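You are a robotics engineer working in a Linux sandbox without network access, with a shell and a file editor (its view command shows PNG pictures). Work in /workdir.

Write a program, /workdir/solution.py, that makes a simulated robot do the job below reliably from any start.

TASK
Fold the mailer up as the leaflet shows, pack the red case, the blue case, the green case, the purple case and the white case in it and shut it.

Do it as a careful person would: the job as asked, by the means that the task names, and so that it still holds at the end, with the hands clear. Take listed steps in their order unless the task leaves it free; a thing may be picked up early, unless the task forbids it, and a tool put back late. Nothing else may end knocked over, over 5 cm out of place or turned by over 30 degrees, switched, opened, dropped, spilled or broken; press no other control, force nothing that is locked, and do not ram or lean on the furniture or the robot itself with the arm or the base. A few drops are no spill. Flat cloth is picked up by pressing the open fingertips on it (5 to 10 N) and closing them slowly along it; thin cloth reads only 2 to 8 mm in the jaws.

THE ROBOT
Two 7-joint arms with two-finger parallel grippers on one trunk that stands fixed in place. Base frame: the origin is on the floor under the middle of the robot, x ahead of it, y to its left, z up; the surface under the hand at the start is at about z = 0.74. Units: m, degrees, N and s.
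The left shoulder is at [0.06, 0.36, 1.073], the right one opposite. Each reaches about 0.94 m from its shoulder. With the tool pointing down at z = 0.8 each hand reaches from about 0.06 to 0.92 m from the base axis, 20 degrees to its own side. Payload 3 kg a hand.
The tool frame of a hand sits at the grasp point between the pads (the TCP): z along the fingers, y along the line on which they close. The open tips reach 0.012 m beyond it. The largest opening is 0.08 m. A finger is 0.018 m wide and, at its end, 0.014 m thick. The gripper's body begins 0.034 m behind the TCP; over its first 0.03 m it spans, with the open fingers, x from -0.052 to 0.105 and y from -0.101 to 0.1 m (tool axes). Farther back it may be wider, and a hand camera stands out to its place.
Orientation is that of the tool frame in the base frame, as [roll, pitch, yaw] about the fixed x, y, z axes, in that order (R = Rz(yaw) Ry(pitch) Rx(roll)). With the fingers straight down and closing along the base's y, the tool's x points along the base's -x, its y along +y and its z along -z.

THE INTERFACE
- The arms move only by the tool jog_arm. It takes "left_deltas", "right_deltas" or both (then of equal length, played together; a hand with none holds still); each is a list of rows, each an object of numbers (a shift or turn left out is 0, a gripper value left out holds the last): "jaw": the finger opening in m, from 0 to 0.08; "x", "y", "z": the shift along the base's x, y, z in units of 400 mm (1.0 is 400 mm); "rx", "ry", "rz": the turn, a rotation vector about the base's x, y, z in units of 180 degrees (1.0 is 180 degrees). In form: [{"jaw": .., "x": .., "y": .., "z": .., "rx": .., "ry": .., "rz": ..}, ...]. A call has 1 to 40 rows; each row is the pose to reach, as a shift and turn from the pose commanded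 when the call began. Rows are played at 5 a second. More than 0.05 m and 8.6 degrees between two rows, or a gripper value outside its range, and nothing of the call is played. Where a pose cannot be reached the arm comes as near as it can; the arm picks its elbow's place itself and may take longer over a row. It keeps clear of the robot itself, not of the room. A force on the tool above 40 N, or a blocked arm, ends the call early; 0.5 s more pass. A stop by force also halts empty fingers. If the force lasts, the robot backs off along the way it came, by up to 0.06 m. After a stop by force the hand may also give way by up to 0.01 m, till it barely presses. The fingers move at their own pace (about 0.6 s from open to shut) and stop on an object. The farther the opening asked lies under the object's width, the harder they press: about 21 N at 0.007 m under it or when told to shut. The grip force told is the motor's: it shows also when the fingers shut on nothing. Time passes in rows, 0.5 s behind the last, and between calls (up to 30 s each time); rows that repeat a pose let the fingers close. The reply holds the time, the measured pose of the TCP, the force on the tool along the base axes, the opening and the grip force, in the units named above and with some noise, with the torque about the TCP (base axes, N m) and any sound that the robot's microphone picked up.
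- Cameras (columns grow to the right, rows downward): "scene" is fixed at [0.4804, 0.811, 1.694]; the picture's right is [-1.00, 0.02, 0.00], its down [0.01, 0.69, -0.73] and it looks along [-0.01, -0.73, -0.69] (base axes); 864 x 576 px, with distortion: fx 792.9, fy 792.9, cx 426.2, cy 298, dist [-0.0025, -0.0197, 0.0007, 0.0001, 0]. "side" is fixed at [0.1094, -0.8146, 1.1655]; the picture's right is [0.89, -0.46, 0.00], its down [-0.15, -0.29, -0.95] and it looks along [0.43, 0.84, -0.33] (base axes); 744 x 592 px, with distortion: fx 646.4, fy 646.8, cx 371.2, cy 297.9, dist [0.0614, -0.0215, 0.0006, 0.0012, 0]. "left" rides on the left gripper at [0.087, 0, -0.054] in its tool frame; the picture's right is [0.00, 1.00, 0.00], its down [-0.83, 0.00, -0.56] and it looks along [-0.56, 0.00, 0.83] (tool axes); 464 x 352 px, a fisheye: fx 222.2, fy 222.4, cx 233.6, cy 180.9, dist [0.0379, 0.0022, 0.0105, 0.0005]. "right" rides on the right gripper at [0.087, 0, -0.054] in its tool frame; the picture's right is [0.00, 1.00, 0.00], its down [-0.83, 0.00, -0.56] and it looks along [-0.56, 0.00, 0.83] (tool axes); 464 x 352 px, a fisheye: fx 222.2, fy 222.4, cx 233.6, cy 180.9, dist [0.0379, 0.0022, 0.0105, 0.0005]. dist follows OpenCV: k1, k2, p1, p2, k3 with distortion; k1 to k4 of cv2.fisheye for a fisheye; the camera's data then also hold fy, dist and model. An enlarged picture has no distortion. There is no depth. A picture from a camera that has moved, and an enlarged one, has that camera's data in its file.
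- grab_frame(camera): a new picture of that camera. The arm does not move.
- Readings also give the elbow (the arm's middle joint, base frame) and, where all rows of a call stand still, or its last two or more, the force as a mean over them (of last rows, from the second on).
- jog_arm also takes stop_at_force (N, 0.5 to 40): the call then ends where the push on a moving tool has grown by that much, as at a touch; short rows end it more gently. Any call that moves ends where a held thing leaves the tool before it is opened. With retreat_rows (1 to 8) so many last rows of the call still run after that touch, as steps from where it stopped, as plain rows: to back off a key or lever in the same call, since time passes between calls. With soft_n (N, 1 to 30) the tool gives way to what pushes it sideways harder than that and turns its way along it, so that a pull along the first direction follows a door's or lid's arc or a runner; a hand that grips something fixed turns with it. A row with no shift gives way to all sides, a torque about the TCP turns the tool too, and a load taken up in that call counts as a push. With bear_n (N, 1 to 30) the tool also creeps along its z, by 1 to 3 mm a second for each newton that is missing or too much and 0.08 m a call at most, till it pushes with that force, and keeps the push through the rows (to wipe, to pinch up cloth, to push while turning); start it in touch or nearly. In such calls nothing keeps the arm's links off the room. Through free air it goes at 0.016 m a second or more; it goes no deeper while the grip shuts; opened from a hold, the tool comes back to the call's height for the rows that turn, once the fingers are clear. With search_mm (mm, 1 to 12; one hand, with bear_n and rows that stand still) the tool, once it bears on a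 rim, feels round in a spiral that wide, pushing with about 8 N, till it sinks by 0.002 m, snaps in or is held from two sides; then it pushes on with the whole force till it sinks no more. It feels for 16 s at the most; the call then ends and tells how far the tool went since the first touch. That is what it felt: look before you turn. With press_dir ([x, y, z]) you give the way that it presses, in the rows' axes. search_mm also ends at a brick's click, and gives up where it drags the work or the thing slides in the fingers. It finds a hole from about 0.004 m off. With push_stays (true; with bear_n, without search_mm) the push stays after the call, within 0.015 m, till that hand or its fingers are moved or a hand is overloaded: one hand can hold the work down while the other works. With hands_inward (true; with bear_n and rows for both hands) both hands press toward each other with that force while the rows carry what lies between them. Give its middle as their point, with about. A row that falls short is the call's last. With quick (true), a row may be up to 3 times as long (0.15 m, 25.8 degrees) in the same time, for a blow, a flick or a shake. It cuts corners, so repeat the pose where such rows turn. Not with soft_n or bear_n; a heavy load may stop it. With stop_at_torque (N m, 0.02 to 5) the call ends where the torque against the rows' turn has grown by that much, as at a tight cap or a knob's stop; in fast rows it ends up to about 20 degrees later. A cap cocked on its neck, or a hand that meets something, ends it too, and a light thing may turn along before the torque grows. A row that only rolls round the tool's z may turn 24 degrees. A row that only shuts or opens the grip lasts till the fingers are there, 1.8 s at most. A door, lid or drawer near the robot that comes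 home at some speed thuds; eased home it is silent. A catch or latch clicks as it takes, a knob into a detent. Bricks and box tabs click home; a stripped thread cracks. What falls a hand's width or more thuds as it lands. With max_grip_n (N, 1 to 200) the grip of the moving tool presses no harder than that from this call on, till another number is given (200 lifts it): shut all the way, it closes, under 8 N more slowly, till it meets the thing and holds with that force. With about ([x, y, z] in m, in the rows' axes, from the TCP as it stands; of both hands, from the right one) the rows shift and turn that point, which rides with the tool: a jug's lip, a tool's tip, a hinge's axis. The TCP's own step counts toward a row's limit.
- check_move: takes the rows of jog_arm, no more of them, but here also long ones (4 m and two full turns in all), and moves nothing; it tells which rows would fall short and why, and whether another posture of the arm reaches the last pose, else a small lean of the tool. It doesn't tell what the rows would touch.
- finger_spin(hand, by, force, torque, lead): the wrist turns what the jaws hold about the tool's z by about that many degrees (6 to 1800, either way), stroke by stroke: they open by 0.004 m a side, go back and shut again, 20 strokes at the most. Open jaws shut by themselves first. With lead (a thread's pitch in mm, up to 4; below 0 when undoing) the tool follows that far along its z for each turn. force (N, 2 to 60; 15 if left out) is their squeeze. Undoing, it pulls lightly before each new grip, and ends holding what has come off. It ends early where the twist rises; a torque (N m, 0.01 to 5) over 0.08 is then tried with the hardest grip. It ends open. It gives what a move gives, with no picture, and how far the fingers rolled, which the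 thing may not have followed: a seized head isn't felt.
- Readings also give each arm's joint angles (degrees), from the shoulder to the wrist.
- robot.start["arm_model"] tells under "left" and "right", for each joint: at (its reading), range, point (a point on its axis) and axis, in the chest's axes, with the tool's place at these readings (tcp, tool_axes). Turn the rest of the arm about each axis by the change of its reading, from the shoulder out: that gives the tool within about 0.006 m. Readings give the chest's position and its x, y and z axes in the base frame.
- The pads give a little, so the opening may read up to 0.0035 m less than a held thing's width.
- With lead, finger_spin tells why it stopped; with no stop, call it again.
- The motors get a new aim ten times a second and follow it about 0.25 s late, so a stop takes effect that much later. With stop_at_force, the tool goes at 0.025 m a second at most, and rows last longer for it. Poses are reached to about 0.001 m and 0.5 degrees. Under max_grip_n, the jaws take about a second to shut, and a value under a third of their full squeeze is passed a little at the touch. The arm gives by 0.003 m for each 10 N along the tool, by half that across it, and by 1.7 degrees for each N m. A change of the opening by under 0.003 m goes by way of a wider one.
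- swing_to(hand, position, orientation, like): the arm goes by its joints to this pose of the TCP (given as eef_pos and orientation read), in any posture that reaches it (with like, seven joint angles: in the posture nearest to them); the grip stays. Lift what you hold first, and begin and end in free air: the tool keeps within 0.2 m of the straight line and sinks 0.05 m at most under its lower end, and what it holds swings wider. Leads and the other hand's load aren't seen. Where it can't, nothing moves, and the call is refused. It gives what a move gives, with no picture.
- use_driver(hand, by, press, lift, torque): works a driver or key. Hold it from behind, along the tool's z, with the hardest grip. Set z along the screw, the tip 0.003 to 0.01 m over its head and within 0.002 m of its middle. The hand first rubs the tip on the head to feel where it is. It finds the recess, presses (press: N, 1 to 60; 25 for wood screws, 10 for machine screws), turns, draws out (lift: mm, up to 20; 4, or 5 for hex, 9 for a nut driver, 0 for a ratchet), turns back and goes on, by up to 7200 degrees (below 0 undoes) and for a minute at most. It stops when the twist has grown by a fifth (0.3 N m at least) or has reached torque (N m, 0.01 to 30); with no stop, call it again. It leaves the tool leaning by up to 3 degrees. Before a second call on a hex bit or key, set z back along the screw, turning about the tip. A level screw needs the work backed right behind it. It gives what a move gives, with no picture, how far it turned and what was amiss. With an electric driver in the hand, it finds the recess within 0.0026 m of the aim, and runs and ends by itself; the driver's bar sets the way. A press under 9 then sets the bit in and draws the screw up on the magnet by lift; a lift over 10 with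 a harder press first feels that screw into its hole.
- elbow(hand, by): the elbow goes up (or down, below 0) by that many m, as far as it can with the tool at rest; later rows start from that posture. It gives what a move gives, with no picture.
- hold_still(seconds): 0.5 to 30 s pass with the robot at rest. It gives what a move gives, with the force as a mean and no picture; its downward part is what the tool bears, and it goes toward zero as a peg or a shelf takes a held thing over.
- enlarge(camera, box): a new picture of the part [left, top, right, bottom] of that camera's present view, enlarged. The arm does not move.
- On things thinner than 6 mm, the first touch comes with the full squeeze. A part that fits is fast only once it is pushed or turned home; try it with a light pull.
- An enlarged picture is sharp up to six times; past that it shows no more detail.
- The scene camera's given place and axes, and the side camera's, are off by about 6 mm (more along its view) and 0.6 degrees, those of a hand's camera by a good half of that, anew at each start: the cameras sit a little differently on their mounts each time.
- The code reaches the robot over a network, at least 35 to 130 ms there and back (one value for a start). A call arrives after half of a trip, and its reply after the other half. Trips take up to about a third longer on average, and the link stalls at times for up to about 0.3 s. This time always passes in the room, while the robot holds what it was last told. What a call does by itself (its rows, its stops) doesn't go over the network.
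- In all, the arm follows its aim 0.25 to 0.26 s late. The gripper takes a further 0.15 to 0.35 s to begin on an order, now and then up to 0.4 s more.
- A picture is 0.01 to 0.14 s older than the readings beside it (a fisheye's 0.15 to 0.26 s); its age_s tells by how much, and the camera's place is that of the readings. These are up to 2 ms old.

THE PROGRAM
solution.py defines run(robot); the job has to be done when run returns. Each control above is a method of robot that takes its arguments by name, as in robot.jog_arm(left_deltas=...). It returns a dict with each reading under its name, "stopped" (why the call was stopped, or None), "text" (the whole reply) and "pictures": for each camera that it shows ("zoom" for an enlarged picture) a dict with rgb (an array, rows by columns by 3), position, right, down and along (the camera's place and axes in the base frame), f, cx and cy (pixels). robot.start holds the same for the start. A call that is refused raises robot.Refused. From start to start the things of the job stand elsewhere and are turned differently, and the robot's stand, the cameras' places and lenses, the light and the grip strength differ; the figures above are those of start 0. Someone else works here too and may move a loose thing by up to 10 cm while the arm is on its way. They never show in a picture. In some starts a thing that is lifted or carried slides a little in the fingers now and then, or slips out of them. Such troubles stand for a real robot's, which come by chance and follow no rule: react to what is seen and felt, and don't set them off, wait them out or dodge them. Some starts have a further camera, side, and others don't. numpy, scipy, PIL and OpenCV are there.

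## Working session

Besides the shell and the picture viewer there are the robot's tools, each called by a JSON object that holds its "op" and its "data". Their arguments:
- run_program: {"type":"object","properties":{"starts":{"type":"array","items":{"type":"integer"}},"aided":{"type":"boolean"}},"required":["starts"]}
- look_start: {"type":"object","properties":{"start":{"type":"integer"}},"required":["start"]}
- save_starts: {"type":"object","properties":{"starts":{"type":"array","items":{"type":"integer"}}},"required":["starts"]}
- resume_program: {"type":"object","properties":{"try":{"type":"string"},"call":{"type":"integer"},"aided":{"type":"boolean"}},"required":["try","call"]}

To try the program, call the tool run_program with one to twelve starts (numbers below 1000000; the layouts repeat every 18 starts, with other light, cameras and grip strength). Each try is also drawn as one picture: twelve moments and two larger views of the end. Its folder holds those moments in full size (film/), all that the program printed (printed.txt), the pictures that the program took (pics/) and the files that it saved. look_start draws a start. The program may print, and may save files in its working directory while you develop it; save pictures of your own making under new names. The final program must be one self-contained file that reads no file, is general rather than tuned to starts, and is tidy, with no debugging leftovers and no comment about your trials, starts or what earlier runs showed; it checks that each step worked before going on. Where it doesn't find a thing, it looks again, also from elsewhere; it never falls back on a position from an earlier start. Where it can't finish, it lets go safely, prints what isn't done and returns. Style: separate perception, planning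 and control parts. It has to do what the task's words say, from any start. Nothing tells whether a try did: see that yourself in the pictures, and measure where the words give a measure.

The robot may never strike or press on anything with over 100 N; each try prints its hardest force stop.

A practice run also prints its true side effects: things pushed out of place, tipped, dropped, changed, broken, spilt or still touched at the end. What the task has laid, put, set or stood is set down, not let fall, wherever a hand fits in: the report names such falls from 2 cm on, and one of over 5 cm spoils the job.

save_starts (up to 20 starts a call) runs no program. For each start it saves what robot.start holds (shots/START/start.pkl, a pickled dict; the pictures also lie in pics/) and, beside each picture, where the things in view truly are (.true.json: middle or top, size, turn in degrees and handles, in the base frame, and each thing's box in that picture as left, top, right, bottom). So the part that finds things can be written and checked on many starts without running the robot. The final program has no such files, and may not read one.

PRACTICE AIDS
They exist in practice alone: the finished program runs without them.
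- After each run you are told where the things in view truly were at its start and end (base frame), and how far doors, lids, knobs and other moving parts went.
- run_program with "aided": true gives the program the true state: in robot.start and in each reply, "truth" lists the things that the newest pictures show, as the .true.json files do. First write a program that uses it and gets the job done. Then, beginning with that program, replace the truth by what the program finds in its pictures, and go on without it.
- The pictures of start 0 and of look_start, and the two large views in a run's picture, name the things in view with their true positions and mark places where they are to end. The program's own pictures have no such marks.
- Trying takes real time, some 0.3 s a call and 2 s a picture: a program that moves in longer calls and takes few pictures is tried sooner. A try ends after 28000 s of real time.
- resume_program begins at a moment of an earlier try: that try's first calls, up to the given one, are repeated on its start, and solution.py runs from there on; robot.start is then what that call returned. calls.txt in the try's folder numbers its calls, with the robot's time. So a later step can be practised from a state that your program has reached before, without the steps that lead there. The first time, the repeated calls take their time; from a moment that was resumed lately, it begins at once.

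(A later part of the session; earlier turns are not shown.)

```bash
cd /workdir && ls && ls dev src && cat src/a_geom.py
```

```text
dev
mk
pics
runs
shots
show
solution.py
src
start0
v
dev:
e1.py
e10.py
e11.py
e12.py
e13.py
e14.py
e15.py
e16.py
e17.py
e18.py
e19.py
e2.py
e20.py
e21.py
e22.py
e23.py
e24.py
e25.py
e26.py
e27.py
e28.py
e29.py
e3.py
e30.py
e31.py
e32.py
e4.py
e5.py
e6.py
e7.py
e8.py
e9.py
g1.py
lay.py
lib.py
load.py
mont.py
rect.py
steps.py
t1.py
t2.py
t3.py
t4.py
t5.py

src:
a_geom.py
b_see.py
"""Folds a card mailer, packs five cases in it and shuts it.

Units are mm, degrees and N. The table frame is the robot's base frame lifted to the table top. The mailer frame has its
origin under the middle of the mailer's floor, x along its length and y toward its lid.
"""
import time
from dataclasses import dataclass, field, replace

import cv2
import numpy as np
from scipy import ndimage
from scipy.spatial.transform import Rotation

# ======================================================================================================================
# Geometry
# ======================================================================================================================

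TABLE_Z = 740.0
UP = np.array([0.0, 0.0, 1.0])
AXES = {'x': (1, 0, 0), 'y': (0, 1, 0), 'z': (0, 0, 1)}


def vec(*values):
    return np.array(values, float)


def rot(axis, angle):
    """Rotation matrix about a named or given unit axis."""
    x, y, z = AXES[axis] if isinstance(axis, str) else axis
    cross = np.array([[0, -z, y], [z, 0, -x], [-y, x, 0]], float)
    angle = np.radians(angle)
    return np.eye(3) + np.sin(angle) * cross + (1 - np.cos(angle)) * cross @ cross


def heading(angle):
    """Unit vector in a plane."""
    return vec(np.cos(np.radians(angle)), np.sin(np.radians(angle)))


def bearing(v):
    return np.degrees(np.arctan2(v[1], v[0]))


def wrap(angle, period=360.0):
    return (angle + period / 2) % period - period / 2


def rectangle(x0, x1, y0, y1):
    return np.array([(x0, y0), (x1, y0), (x1, y1), (x0, y1)], float)


def placed(points, pose):
    """Points of a plane moved to the pose (x, y, yaw)."""
    return np.asarray(points, float) @ rot('z', pose[2])[:2, :2].T + pose[:2]


def at_height(points, z):
    points = np.asarray(points, float)
    return np.concatenate([points, np.full(points.shape[:-1] + (1,), float(z))], -1)


# ======================================================================================================================
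# What is known of the things
# ======================================================================================================================

CARD = 2.8              # thickness of the card
CASE_WIDTH, CASE_HEIGHT = 37.0, 26.0
CASES = ('red', 'blue', 'green', 'purple', 'white')


@dataclass
class Panel:
    """A stiff piece of the blank, drawn flat. It folds up about its hinge; `out` points from the hinge into the panel."""
    parent: str
    hinge: tuple
    out: tuple
    outline: np.ndarray

    def rim(self, spacing=5.0):
        """Points along the outline, and the outline's direction at each."""
        points, directions = [], []
        for a, b in zip(self.outline, np.roll(self.outline, -1, 0)):
            length = np.linalg.norm(b - a)
            count = max(1, round(length / spacing))
            points += [a + (b - a) * (k + 0.5) / count for k in range(count)]
            directions += [(b - a) / length] * count
        return np.array(points), np.array(directions)


def blank_panels():
    def both(half):
        return np.array(half + [(-x, y) for x, y in half[::-1]], float)

    panels = {
        'floor': Panel('', (0, 0), (0, 1), rectangle(-96.5, 96.5, -56.5, 56.5)),
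        'front wall': Panel('floor', (0, -56.5), (0, -1), rectangle(-98.5, 98.5, -93.3, -56.5)),
        'wall top': Panel('front wall', (0, -93.3), (0, -1), rectangle(-94.5, 94.5, -100.5, -93.3)),
        'inner wall': Panel('wall top', (0, -100.5), (0, -1),
                            both([(94.5, -100.5), (92, -135.5), (70, -135.5), (70, -138.5), (36, -138.5), (36, -135.5)])),
        'back wall': Panel('floor', (0, 56.5), (0, 1), rectangle(-96.5, 96.5, 56.5, 94)),
        'lid': Panel('back wall', (0, 94), (0, 1), rectangle(-93.5, 93.5, 94, 197.3)),
        'flap': Panel('lid', (0, 197.3), (0, 1), both([(88, 197.3), (76.5, 225.3)])),
    }
    front_ear = [(100, -53.5), (132.4, -53.5), (132.4, -81), (122.5, -100.7), (100, -100.7)]
    back_ear = [(100, 53.5), (132, 53.5), (132, 78), (122.5, 97.4), (100, 97.4)]
    wing = [(93.5, 100), (102.5, 104), (109, 111), (116, 121), (122, 132), (122, 179), (93.5, 190)]
    for s in (1, -1):
        flip = vec(s, 1)
        side = f'side{s:+}'
        panels[side] = Panel('floor', (96.5 * s, 0), (s, 0), rectangle(96.5, 134, -53.5, 53.5) * flip)
        panels[f'front ear{s:+}'] = Panel(side, (0, -53.5), (0, -1), front_ear * flip)
        panels[f'back ear{s:+}'] = Panel(side, (0, 53.5), (0, 1), back_ear * flip)
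        panels[f'wing{s:+}'] = Panel('lid', (91.8 * s, 0), (s, 0), wing * flip)
    return panels


PANELS = blank_panels()


@dataclass
class Mailer:
    """Where the mailer lies (x, y, yaw) and how far its panels are folded."""
    pose: np.ndarray
    folds: dict = field(default_factory=dict)

    def moved(self, pose=None, folds=None):
        return Mailer(self.pose if pose is None else np.array(pose, float), {**self.folds, **(folds or {})})

    def frames(self):
        """For each panel, the turn and shift that take its flat drawing into the table frame."""
        frames = {'': (rot('z', self.pose[2]), vec(self.pose[0], self.pose[1], 0))}
        for name, panel in PANELS.items():
            turn, shift = frames[panel.parent]
            if self.folds.get(name):
                fold = rot((panel.out[1], -panel.out[0], 0), self.folds[name])
                pivot = vec(*panel.hinge, CARD / 2)
                turn, shift = turn @ fold, shift + turn @ (pivot - fold @ pivot)
            frames[name] = turn, shift
        return frames

    def faces(self):
        """For each panel, the corners of its lower and upper face in the table frame."""
        frames = self.frames()
        return {name: [at_height(panel.outline, z) @ frames[name][0].T + frames[name][1] for z in (0, CARD)]
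                for name, panel in PANELS.items()}
```

```bash
cd /workdir && cat src/b_see.py
```

```text
# ======================================================================================================================
# Perception
# ======================================================================================================================

def sample(image, pixels, border=0.0):
    """Values of an image at the given (column, row) places."""
    pixels = np.asarray(pixels, np.float32)
    grid = pixels.reshape(-1, pixels.shape[-2], 2)
    values = cv2.remap(image, grid, None, cv2.INTER_LINEAR, borderMode=cv2.BORDER_CONSTANT, borderValue=(border,) * 3)
    return values.reshape(pixels.shape[:-1] + image.shape[2:])


class View:
    """One picture of a hand camera, with the camera's place in the table frame."""

    def __init__(self, hand, picture, opening, mount, grey=None):
        self.hand, self.picture, self.mount = hand, picture, mount
        self.place = np.array(picture['position']) * 1000 - TABLE_Z * UP
        self.axes = np.array([picture[key] for key in ('right', 'down', 'along')]).T
        self.rgb = picture['rgb'].astype(np.float32)
        self.clear = self._clear_of_hand(opening)
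        self.balance(self._commonest_grey() if grey is None else grey)

    def balance(self, grey):
        """Takes the camera's colour cast out; `grey` is the table's colour."""
        self.grey = grey
        self.colour = self.rgb / grey.astype(np.float32)
        red, green, blue = np.moveaxis(self.colour, -1, 0)
        self.light = (red + green + blue) / 3
        self.brown = (red - blue) / (self.light + 20)
        self.card = (self.brown > 0.2) & (green > blue) & (green > 0.6 * red) & (red > green)

    def _commonest_grey(self):
        rgb = cv2.blur(self.rgb, (3, 3))[self.clear]
        tint = np.log(rgb[:, [0, 2]] + 1) - np.log(rgb[:, [1]] + 1)
        pale = (rgb.min(1) > 60) & (rgb.max(1) < 250) & (abs(tint[:, 0] - tint[:, 1]) < 0.25) & (abs(tint).max(1) < 0.2)
        red, blue = np.exp(np.median(tint[pale], 0)) if pale.any() else (1, 1)
        return vec(red, 1, blue)

    def _pixels(self, local):
        """Fisheye projection of points in the camera's axes."""
        picture = self.picture
        radius = np.hypot(local[..., 0], local[..., 1]) + 1e-9
        angle = np.arctan2(radius, local[..., 2])
        scale = angle * np.polyval([*picture['dist'][::-1], 1], np.minimum(angle, 1.5) ** 2) / radius
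        return local[..., :2] * scale[..., None] * (picture['f'], picture['fy']) + (picture['cx'], picture['cy'])

    def project(self, points, mount=None):
        """Pixels of points in the table frame. The mount is the camera's shift and turn from its given place."""
        mount = self.mount if mount is None else mount
        turn = Rotation.from_rotvec(mount[3:], degrees=True).as_matrix()
        return self._pixels(((points - self.place) @ self.axes - mount[:3]) @ turn)

    def _clear_of_hand(self, opening):
        """Pixels that show the room rather than the lens's rim, the fingers or the gripper's body."""
        rows, columns = np.indices(self.rgb.shape[:2])
        right, down = (columns - self.picture['cx']) / self.picture['f'], (rows - self.picture['cy']) / self.picture['f']
        clear = ((np.hypot(right, down) < 1.02) & (down < 0.66 - 0.24 * right ** 2)).astype(np.uint8)
        to_camera = np.array([(0, 1, 0), (-0.827, 0, -0.563), (-0.563, 0, 0.827)]).T
        share = np.linspace(0, 1, 12)[:, None, None, None]
        for s in (1, -1):
            for section in [(-2, 14), (17, 14), (-2, -10), (19, -10)], [(-2, -8), (20, -4), (0, -36), (42, -36)]:
                corners = np.array([(x, s * (opening / 2 + y), z) for x in (-12, 12) for y, z in section])
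                points = (corners[:, None] * share + corners[None] * (1 - share)).reshape(-1, 3)
                pixels = self._pixels((points - (87, 0, -54)) @ to_camera)
                cv2.fillConvexPoly(clear, cv2.convexHull(pixels.astype(np.int32)), 0)
        return ndimage.binary_erosion(clear, iterations=3)

    def shows(self, pixels):
        return sample(self.clear.astype(np.float32), pixels) > 0.99

    def silhouette(self, mailer, zoom=2):
        """Mask of the mailer as this camera would see it, `zoom` times finer than the picture."""
        mask = np.zeros(np.multiply(self.clear.shape, zoom), np.uint8)
        share = np.linspace(0, 1, 8, endpoint=False)[None, :, None]
        for lower, upper in mailer.faces().values():
            rings = [(face[:, None] * (1 - share) + np.roll(face, -1, 0)[:, None] * share).reshape(-1, 3) for face in (lower, upper)]
            lower, upper = np.round(((self.project(np.array(rings)) + 0.5) * zoom - 0.5) * 8).astype(np.int32)
            strips = np.stack([lower, np.roll(lower, -1, 0), np.roll(upper, -1, 0), upper], 1)
            for polygons in [lower], [upper], strips[::2], strips[1::2]:
                cv2.fillPoly(mask, list(polygons), 1, shift=3)
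        return mask


class Grid:
    """A top view of a part of the table: rows go along x, columns along y."""

    def __init__(self, low, high, cell):
        self.low, self.cell = np.array(low, float), cell
        self.shape = tuple(np.ceil((np.array(high) - self.low) / cell).astype(int))
        self.points = np.moveaxis(np.mgrid[:self.shape[0], :self.shape[1]], 0, -1) * cell + self.low

    def mask(self, polygons):
        mask = np.zeros(self.shape, np.uint8)
        for polygon in polygons:
            cv2.fillPoly(mask, [np.round((polygon[:, :2] - self.low)[:, ::-1] / self.cell * 8).astype(np.int32)], 1, shift=3)
        return mask.astype(bool)

    def value(self, image, points):
        return ndimage.map_coordinates(image, np.moveaxis((points - self.low) / self.cell, -1, 0), order=1, mode='nearest')


def search_mailer(views, guess, turns):
    """Rough search of the whole table for the card's shape, trying the guess turned by each of `turns`."""
    grid = Grid((150, -600), (1100, 600), 4.0)
    seen = []
    for view in views:
        pixels = view.project(at_height(grid.points, CARD))
        seen.append((view, pixels, (sample(view.card.astype(np.float32), pixels) - 0.5) * view.shows(pixels)))
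    best = -np.inf, guess
    for turn in turns:
        trial = guess.moved(guess.pose + (0, 0, turn))
        score = 0
        for view, pixels, evidence in seen:
            if trial.folds:
                shape = sample(view.silhouette(trial, 1), pixels).astype(np.float32)
            else:
                shape = grid.mask([faces[0] for faces in trial.faces().values()]).astype(np.float32)
            template = 2 * shape - cv2.dilate(shape, np.ones((13, 13)))
            score = score + np.fft.irfft2(np.fft.rfft2(evidence) * np.conj(np.fft.rfft2(template)), grid.shape)
        peak = np.unravel_index(np.argmax(score), grid.shape)
        if score[peak] > best[0]:
            shift = wrap(np.array(peak), np.array(grid.shape)) * grid.cell
            best = score[peak], trial.moved(trial.pose + (*shift, 0))
    return best[1]


class Rims:
    """Points along the edges of both faces of all panels."""

    def __init__(self):
        self.parts = {}
        for name, panel in PANELS.items():
            points, directions = panel.rim()
            self.parts[name] = np.concatenate([[at_height(points + step * directions, z) for step in (0, 1)] for z in (0, CARD)], 1)
        self.owner = np.concatenate([[name] * part.shape[1] for name, part in self.parts.items()])

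    def of(self, mailer):
        """The points in the table frame, and as many again 1 mm farther along their edges."""
        frames = mailer.frames()
        return np.concatenate([part @ frames[name][0].T + frames[name][1] for name, part in self.parts.items()], 1)


RIMS = Rims()


def match_edges(view, mailer, reach):
    """Pairs the points on the mailer's expected outline with the card's edge in the picture, up to `reach` pixels off.

    Returns the points' numbers, the outline's normals, the edge's pixels, and how many points should have shown."""
    pixels, ahead = view.project(RIMS.of(mailer))
    along = (ahead - pixels) / (np.linalg.norm(ahead - pixels, axis=1, keepdims=True) + 1e-9)
    normals = along[:, ::-1] * (1, -1)
    mask = view.silhouette(mailer)

    def covered(offsets):
        return sample(mask, (pixels[:, None] + normals[:, None] * np.array(offsets)[:, None] + 0.5) * 2 - 0.5) > 0

    normals[covered([1.0])[:, 0]] *= -1
    inner, outer = covered([-0.8, -2.5]), covered([0.9, 2, 3.5, 5])
    offsets = np.arange(-reach - 2, reach + 2.1, 0.5)
    lines = pixels[:, None] + normals[:, None] * offsets[:, None]
    usable = np.flatnonzero(inner.all(1) & ~outer.any(1) & view.shows(lines[:, abs(offsets) < 4]).all(1))
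    if not len(usable):
        return usable, normals[usable], pixels[usable], 0
    lines, normals = lines[usable], normals[usable]
    brown = sum(sample(view.brown, lines + along[usable, None] * k) for k in (-1, 0, 1)) / 3
    drop = -ndimage.gaussian_filter1d(brown, 1.5, axis=1, order=1)
    inside, outside = np.roll(brown, 4, 1), np.roll(brown, -4, 1)
    good = (inside > 0.2) & (inside < 0.95) & (abs(outside) < 0.2) & (abs(offsets) <= reach) & view.shows(lines)
    merit = np.where(good, drop * (1 - 0.5 * (offsets / reach) ** 2), 0)
    rows, peak = np.arange(len(usable)), np.clip(merit.argmax(1), 1, len(offsets) - 2)
    before, top, after = (drop[rows, peak + k] for k in (-1, 0, 1))
    fine = np.clip((after - before) / (2 * np.maximum(2 * top - before - after, 1e-6)), -1, 1)
    edges = lines[rows, peak] + normals * fine[:, None] * 0.5
    found = merit[rows, peak] > 0.015
    return usable[found], normals[found], edges[found], len(usable)


@dataclass
class Fit:
    mailer: Mailer
    mounts: dict
    matched: float          # share of the expected outline that was found in its place
    spread: np.ndarray      # standard deviations of x, y and yaw


def fit_mailer(views, guess, loose=None, calibrate=False, reaches=(12, 8, 5, 3, 3)):
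    """Fits the mailer's outline to the pictures. `loose` tells for each uncertain fold how far off it may be.

    With `calibrate`, the cameras' mounts are fitted too."""
    loose = loose or {}
    hands = sorted({view.hand for view in views}) if calibrate else []
    mounts = {view.hand: view.mount for view in views}
    prior = np.concatenate([guess.pose, [guess.folds.get(name, 0) for name in loose], np.zeros(6 * len(hands)), [-0.3]])
    leeway = np.concatenate([[30, 30, 15], list(loose.values()), *[[3.5, 3.5, 4, 0.35, 0.35, 0.35]] * len(hands), [0.1]])

    def unpack(x):
        fitted = x[3 + len(loose):-1].reshape(-1, 6)
        return guess.moved(x[:3], dict(zip(loose, x[3:]))), {**mounts, **dict(zip(hands, fitted))}

    def misfit(x, matches):
        mailer, mount = unpack(x)
        points = RIMS.of(mailer)[0]
        return np.concatenate([((view.project(points[index], mount[view.hand]) - edges) * normals).sum(1) + x[-1]
                               for view, (index, normals, edges, _) in zip(views, matches)])

    x = prior.copy()
    for reach in reaches:
        mailer, mount = unpack(x)
        for view in views:
            view.mount = mount[view.hand]
        matches = [match_edges(view, mailer, reach) for view in views]
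        errors = misfit(x, matches)
        slopes = np.stack([(misfit(x + 0.01 * step, matches) - errors) / 0.01 for step in np.eye(len(x))], 1)
        step = np.zeros(len(x))
        for width in np.geomspace(reach, reach / 4, 5):
            weights = 0.3 / (1 + ((errors + slopes @ step) / width) ** 2) ** 2
            normal = slopes.T * weights @ slopes + np.diag(leeway ** -2.0)
            step = -np.linalg.solve(normal, slopes.T * weights @ errors + (x - prior) / leeway ** 2)
        x = x + step
    expected = sum(match[3] for match in matches)
    errors = misfit(x, matches)
    fit = Fit(*unpack(x), (abs(errors) < 1.5).sum() / max(expected, 30), np.sqrt(np.diag(np.linalg.inv(normal))[:3]))
    fit.dbg = (matches, errors, x[-1])
    return fit


@dataclass
class Case:
    name: str
    pose: np.ndarray        # x, y and the yaw of one of its sides
    merit: float = 0.0

    def outline(self):
        half = CASE_WIDTH / 2
        return placed(rectangle(-half, half, -half, half), self.pose)


def has_tint(colour, name):
    """Pixels of the named case's hue."""
    red, green, blue = np.moveaxis(colour + 4, -1, 0)
    if name == 'red':
        return (red > 1.7 * green) & (red > 1.5 * blue) & (blue > 0.75 * green)
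    if name == 'blue':
        return (blue > 1.4 * green) & (blue > 1.45 * red) & (green > 0.85 * red)
    if name == 'green':
        return (green > 1.4 * red) & (green > 1.15 * blue)
    if name == 'purple':
        return (blue > 1.35 * green) & (red > 1.18 * green) & (blue > red)
    return (np.ptp(colour, axis=-1) < 0.22 * green) & (green > 45)


class TopView:
    """A picture redrawn from above at the height of the cases' tops."""

    def __init__(self, view, grid, top):
        pixels = view.project(at_height(grid.points, top))
        self.grid, self.colour, self.shown = grid, sample(view.colour, pixels), view.shows(pixels)
        rays = at_height(grid.points, top) - view.place
        self.grain = (rays ** 2).sum(-1) / abs(rays[..., 2]) / view.picture['f']

    def ring_score(self, name):
        """How well each cell matches the gold ring in the middle of the named case's top."""
        red, green, blue = np.moveaxis(self.colour, -1, 0)
        gold = np.ascontiguousarray({'white': red - blue, 'green': red}.get(name, green))
        half, span = round(11 / self.grid.cell), round(28 / self.grid.cell) | 1
        radius = np.hypot(*np.mgrid[-half:half + 1, -half:half + 1]) * self.grid.cell
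        blur = 0.5 + 0.8 * min(self.grain[self.shown].mean(), 1.8) if self.shown.any() else 1
        template = np.exp(-0.5 * ((radius - 5.6) / blur) ** 2).astype(np.float32)
        match = np.pad(cv2.matchTemplate(gold, template, cv2.TM_CCOEFF_NORMED), half)
        tinted = cv2.blur((has_tint(self.colour, name) & self.shown).astype(np.float32), (span, span))
        return np.clip(match, 0, 1) * np.clip(2.5 * tinted - 0.4, 0, 1) * self.shown

    def square(self, centre):
        """The yaw of a case's top round a centre, and how clearly its sides show (0 to 1)."""
        yaws = np.arange(-45, 45)
        side = np.stack(np.meshgrid(np.arange(14, 22.1, 0.5), np.arange(-13, 14), indexing='ij'), -1)
        points = np.array([[placed(side, (*centre, yaw + quarter)) for quarter in (0, 90, 180, 270)] for yaw in yaws])
        profile = sample(np.log(self.colour + 10), (points - self.grid.low)[..., ::-1] / self.grid.cell).mean(3)
        steps = np.linalg.norm(profile[:, :, 3:] - profile[:, :, :-3], axis=-1).max(2)
        strength = ndimage.gaussian_filter1d(np.sqrt(steps).sum(1), 2, mode='wrap')
        return yaws[strength.argmax()], min(1.0, 4 * (1 - strength.min() / (strength.max() + 1e-9)))


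def measure_case(view, name, place, top):
    """The case near a place in one picture, and the picture's grain there in mm."""
    above = TopView(view, Grid(place - 36, place + 36, 0.5), top)
    score = above.ring_score(name) * (np.linalg.norm(above.grid.points - place, axis=-1) < 10)
    centre = above.grid.points[np.unravel_index(score.argmax(), score.shape)] if score.any() else place
    yaw, clearness = above.square(centre)
    return Case(name, vec(*centre, yaw), score.max() * clearness), above.grain.mean()


def find_cases(views, names, centre, reach, top=CASE_HEIGHT):
    """Those of the named cases that show within reach of a place."""
    grid = Grid(centre - reach - 20, centre + reach + 20, 1.25)
    tops = [TopView(view, grid, top) for view in views]
    found = {}
    for name in names:
        votes = sum(ndimage.maximum_filter(above.ring_score(name), 3) ** 4 for above in tops)
        votes = ndimage.gaussian_filter(votes, 1)
        peaks = (votes == ndimage.maximum_filter(votes, 25)) & (votes > 0.03)
        best = 0.0
        for place in grid.points[peaks][np.argsort(-votes[peaks])[:3]]:
            sightings = [pair for pair in (measure_case(view, name, place, top) for view in views) if pair[0].merit > 0.58]
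            trust = sum(case.merit ** 2 for case, _ in sightings)
            if trust > best:
                best, found[name] = trust, max(sightings, key=lambda pair: pair[0].merit ** 2 / pair[1])[0]
    return found


@dataclass
class Table:
    grid: Grid
    free: np.ndarray        # cells of bare table, or under the mailer or a case
    edge: np.ndarray        # a point of the near edge, and the bearing from there into the table

    def depth(self, points):
        """How far points lie behind the near edge."""
        return (points - self.edge[:2]) @ heading(self.edge[2])


def map_table(views, mailer, cases):
    """Finds the bare table as the smooth grey region round the mailer, and its near edge."""
    grid = Grid((200, -600), (1100, 600), 3.0)
    blank = grid.mask([faces[0] for faces in mailer.faces().values()])
    away = ndimage.distance_transform_edt(~blank) * grid.cell
    seeds = (away > 9) & (away < 40) & (grid.points[..., 0] > mailer.pose[0])
    free = np.zeros(grid.shape, bool)
    for view in views:
        shade = np.log(cv2.GaussianBlur(view.colour, (0, 0), 0.8) + 10)
        slope = np.hypot(*np.gradient(shade.mean(2)))
        labels, count = ndimage.label(ndimage.binary_opening((slope < 0.035) & (np.ptp(shade, axis=2) < 0.17) & view.clear))
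        pixels = view.project(at_height(grid.points, 0))
        regions = ndimage.map_coordinates(labels, np.moveaxis(pixels[..., ::-1], -1, 0), order=0)
        seeded = np.bincount(regions[seeds], minlength=count + 1) > 40
        free |= seeded[regions] & (regions > 0)

    columns = np.flatnonzero(free.sum(0) > 5)
    if not len(columns):
        return None
    nearest = grid.points[free[:, columns].argmax(0), columns]

    def support(angle):
        depths = nearest @ heading(angle)
        votes = (abs(depths[:, None] - depths) < 4).sum(1) - (depths < depths[:, None] - 15).sum(1)
        return votes.max(), -abs(angle), depths[votes.argmax()], angle

    votes, _, depth, angle = max(support(angle) for angle in np.arange(-12, 12.1, 0.5))
    if votes < 30:
        return None
    table = Table(grid, free, vec(*heading(angle) * (depth - 6), angle))
    loose = blank | grid.mask([case.outline() for case in cases])
    free |= ndimage.distance_transform_edt(~loose) * grid.cell < 8
    table.free = ndimage.binary_closing(free, iterations=5) & (table.depth(grid.points) > 0)
    return table
```

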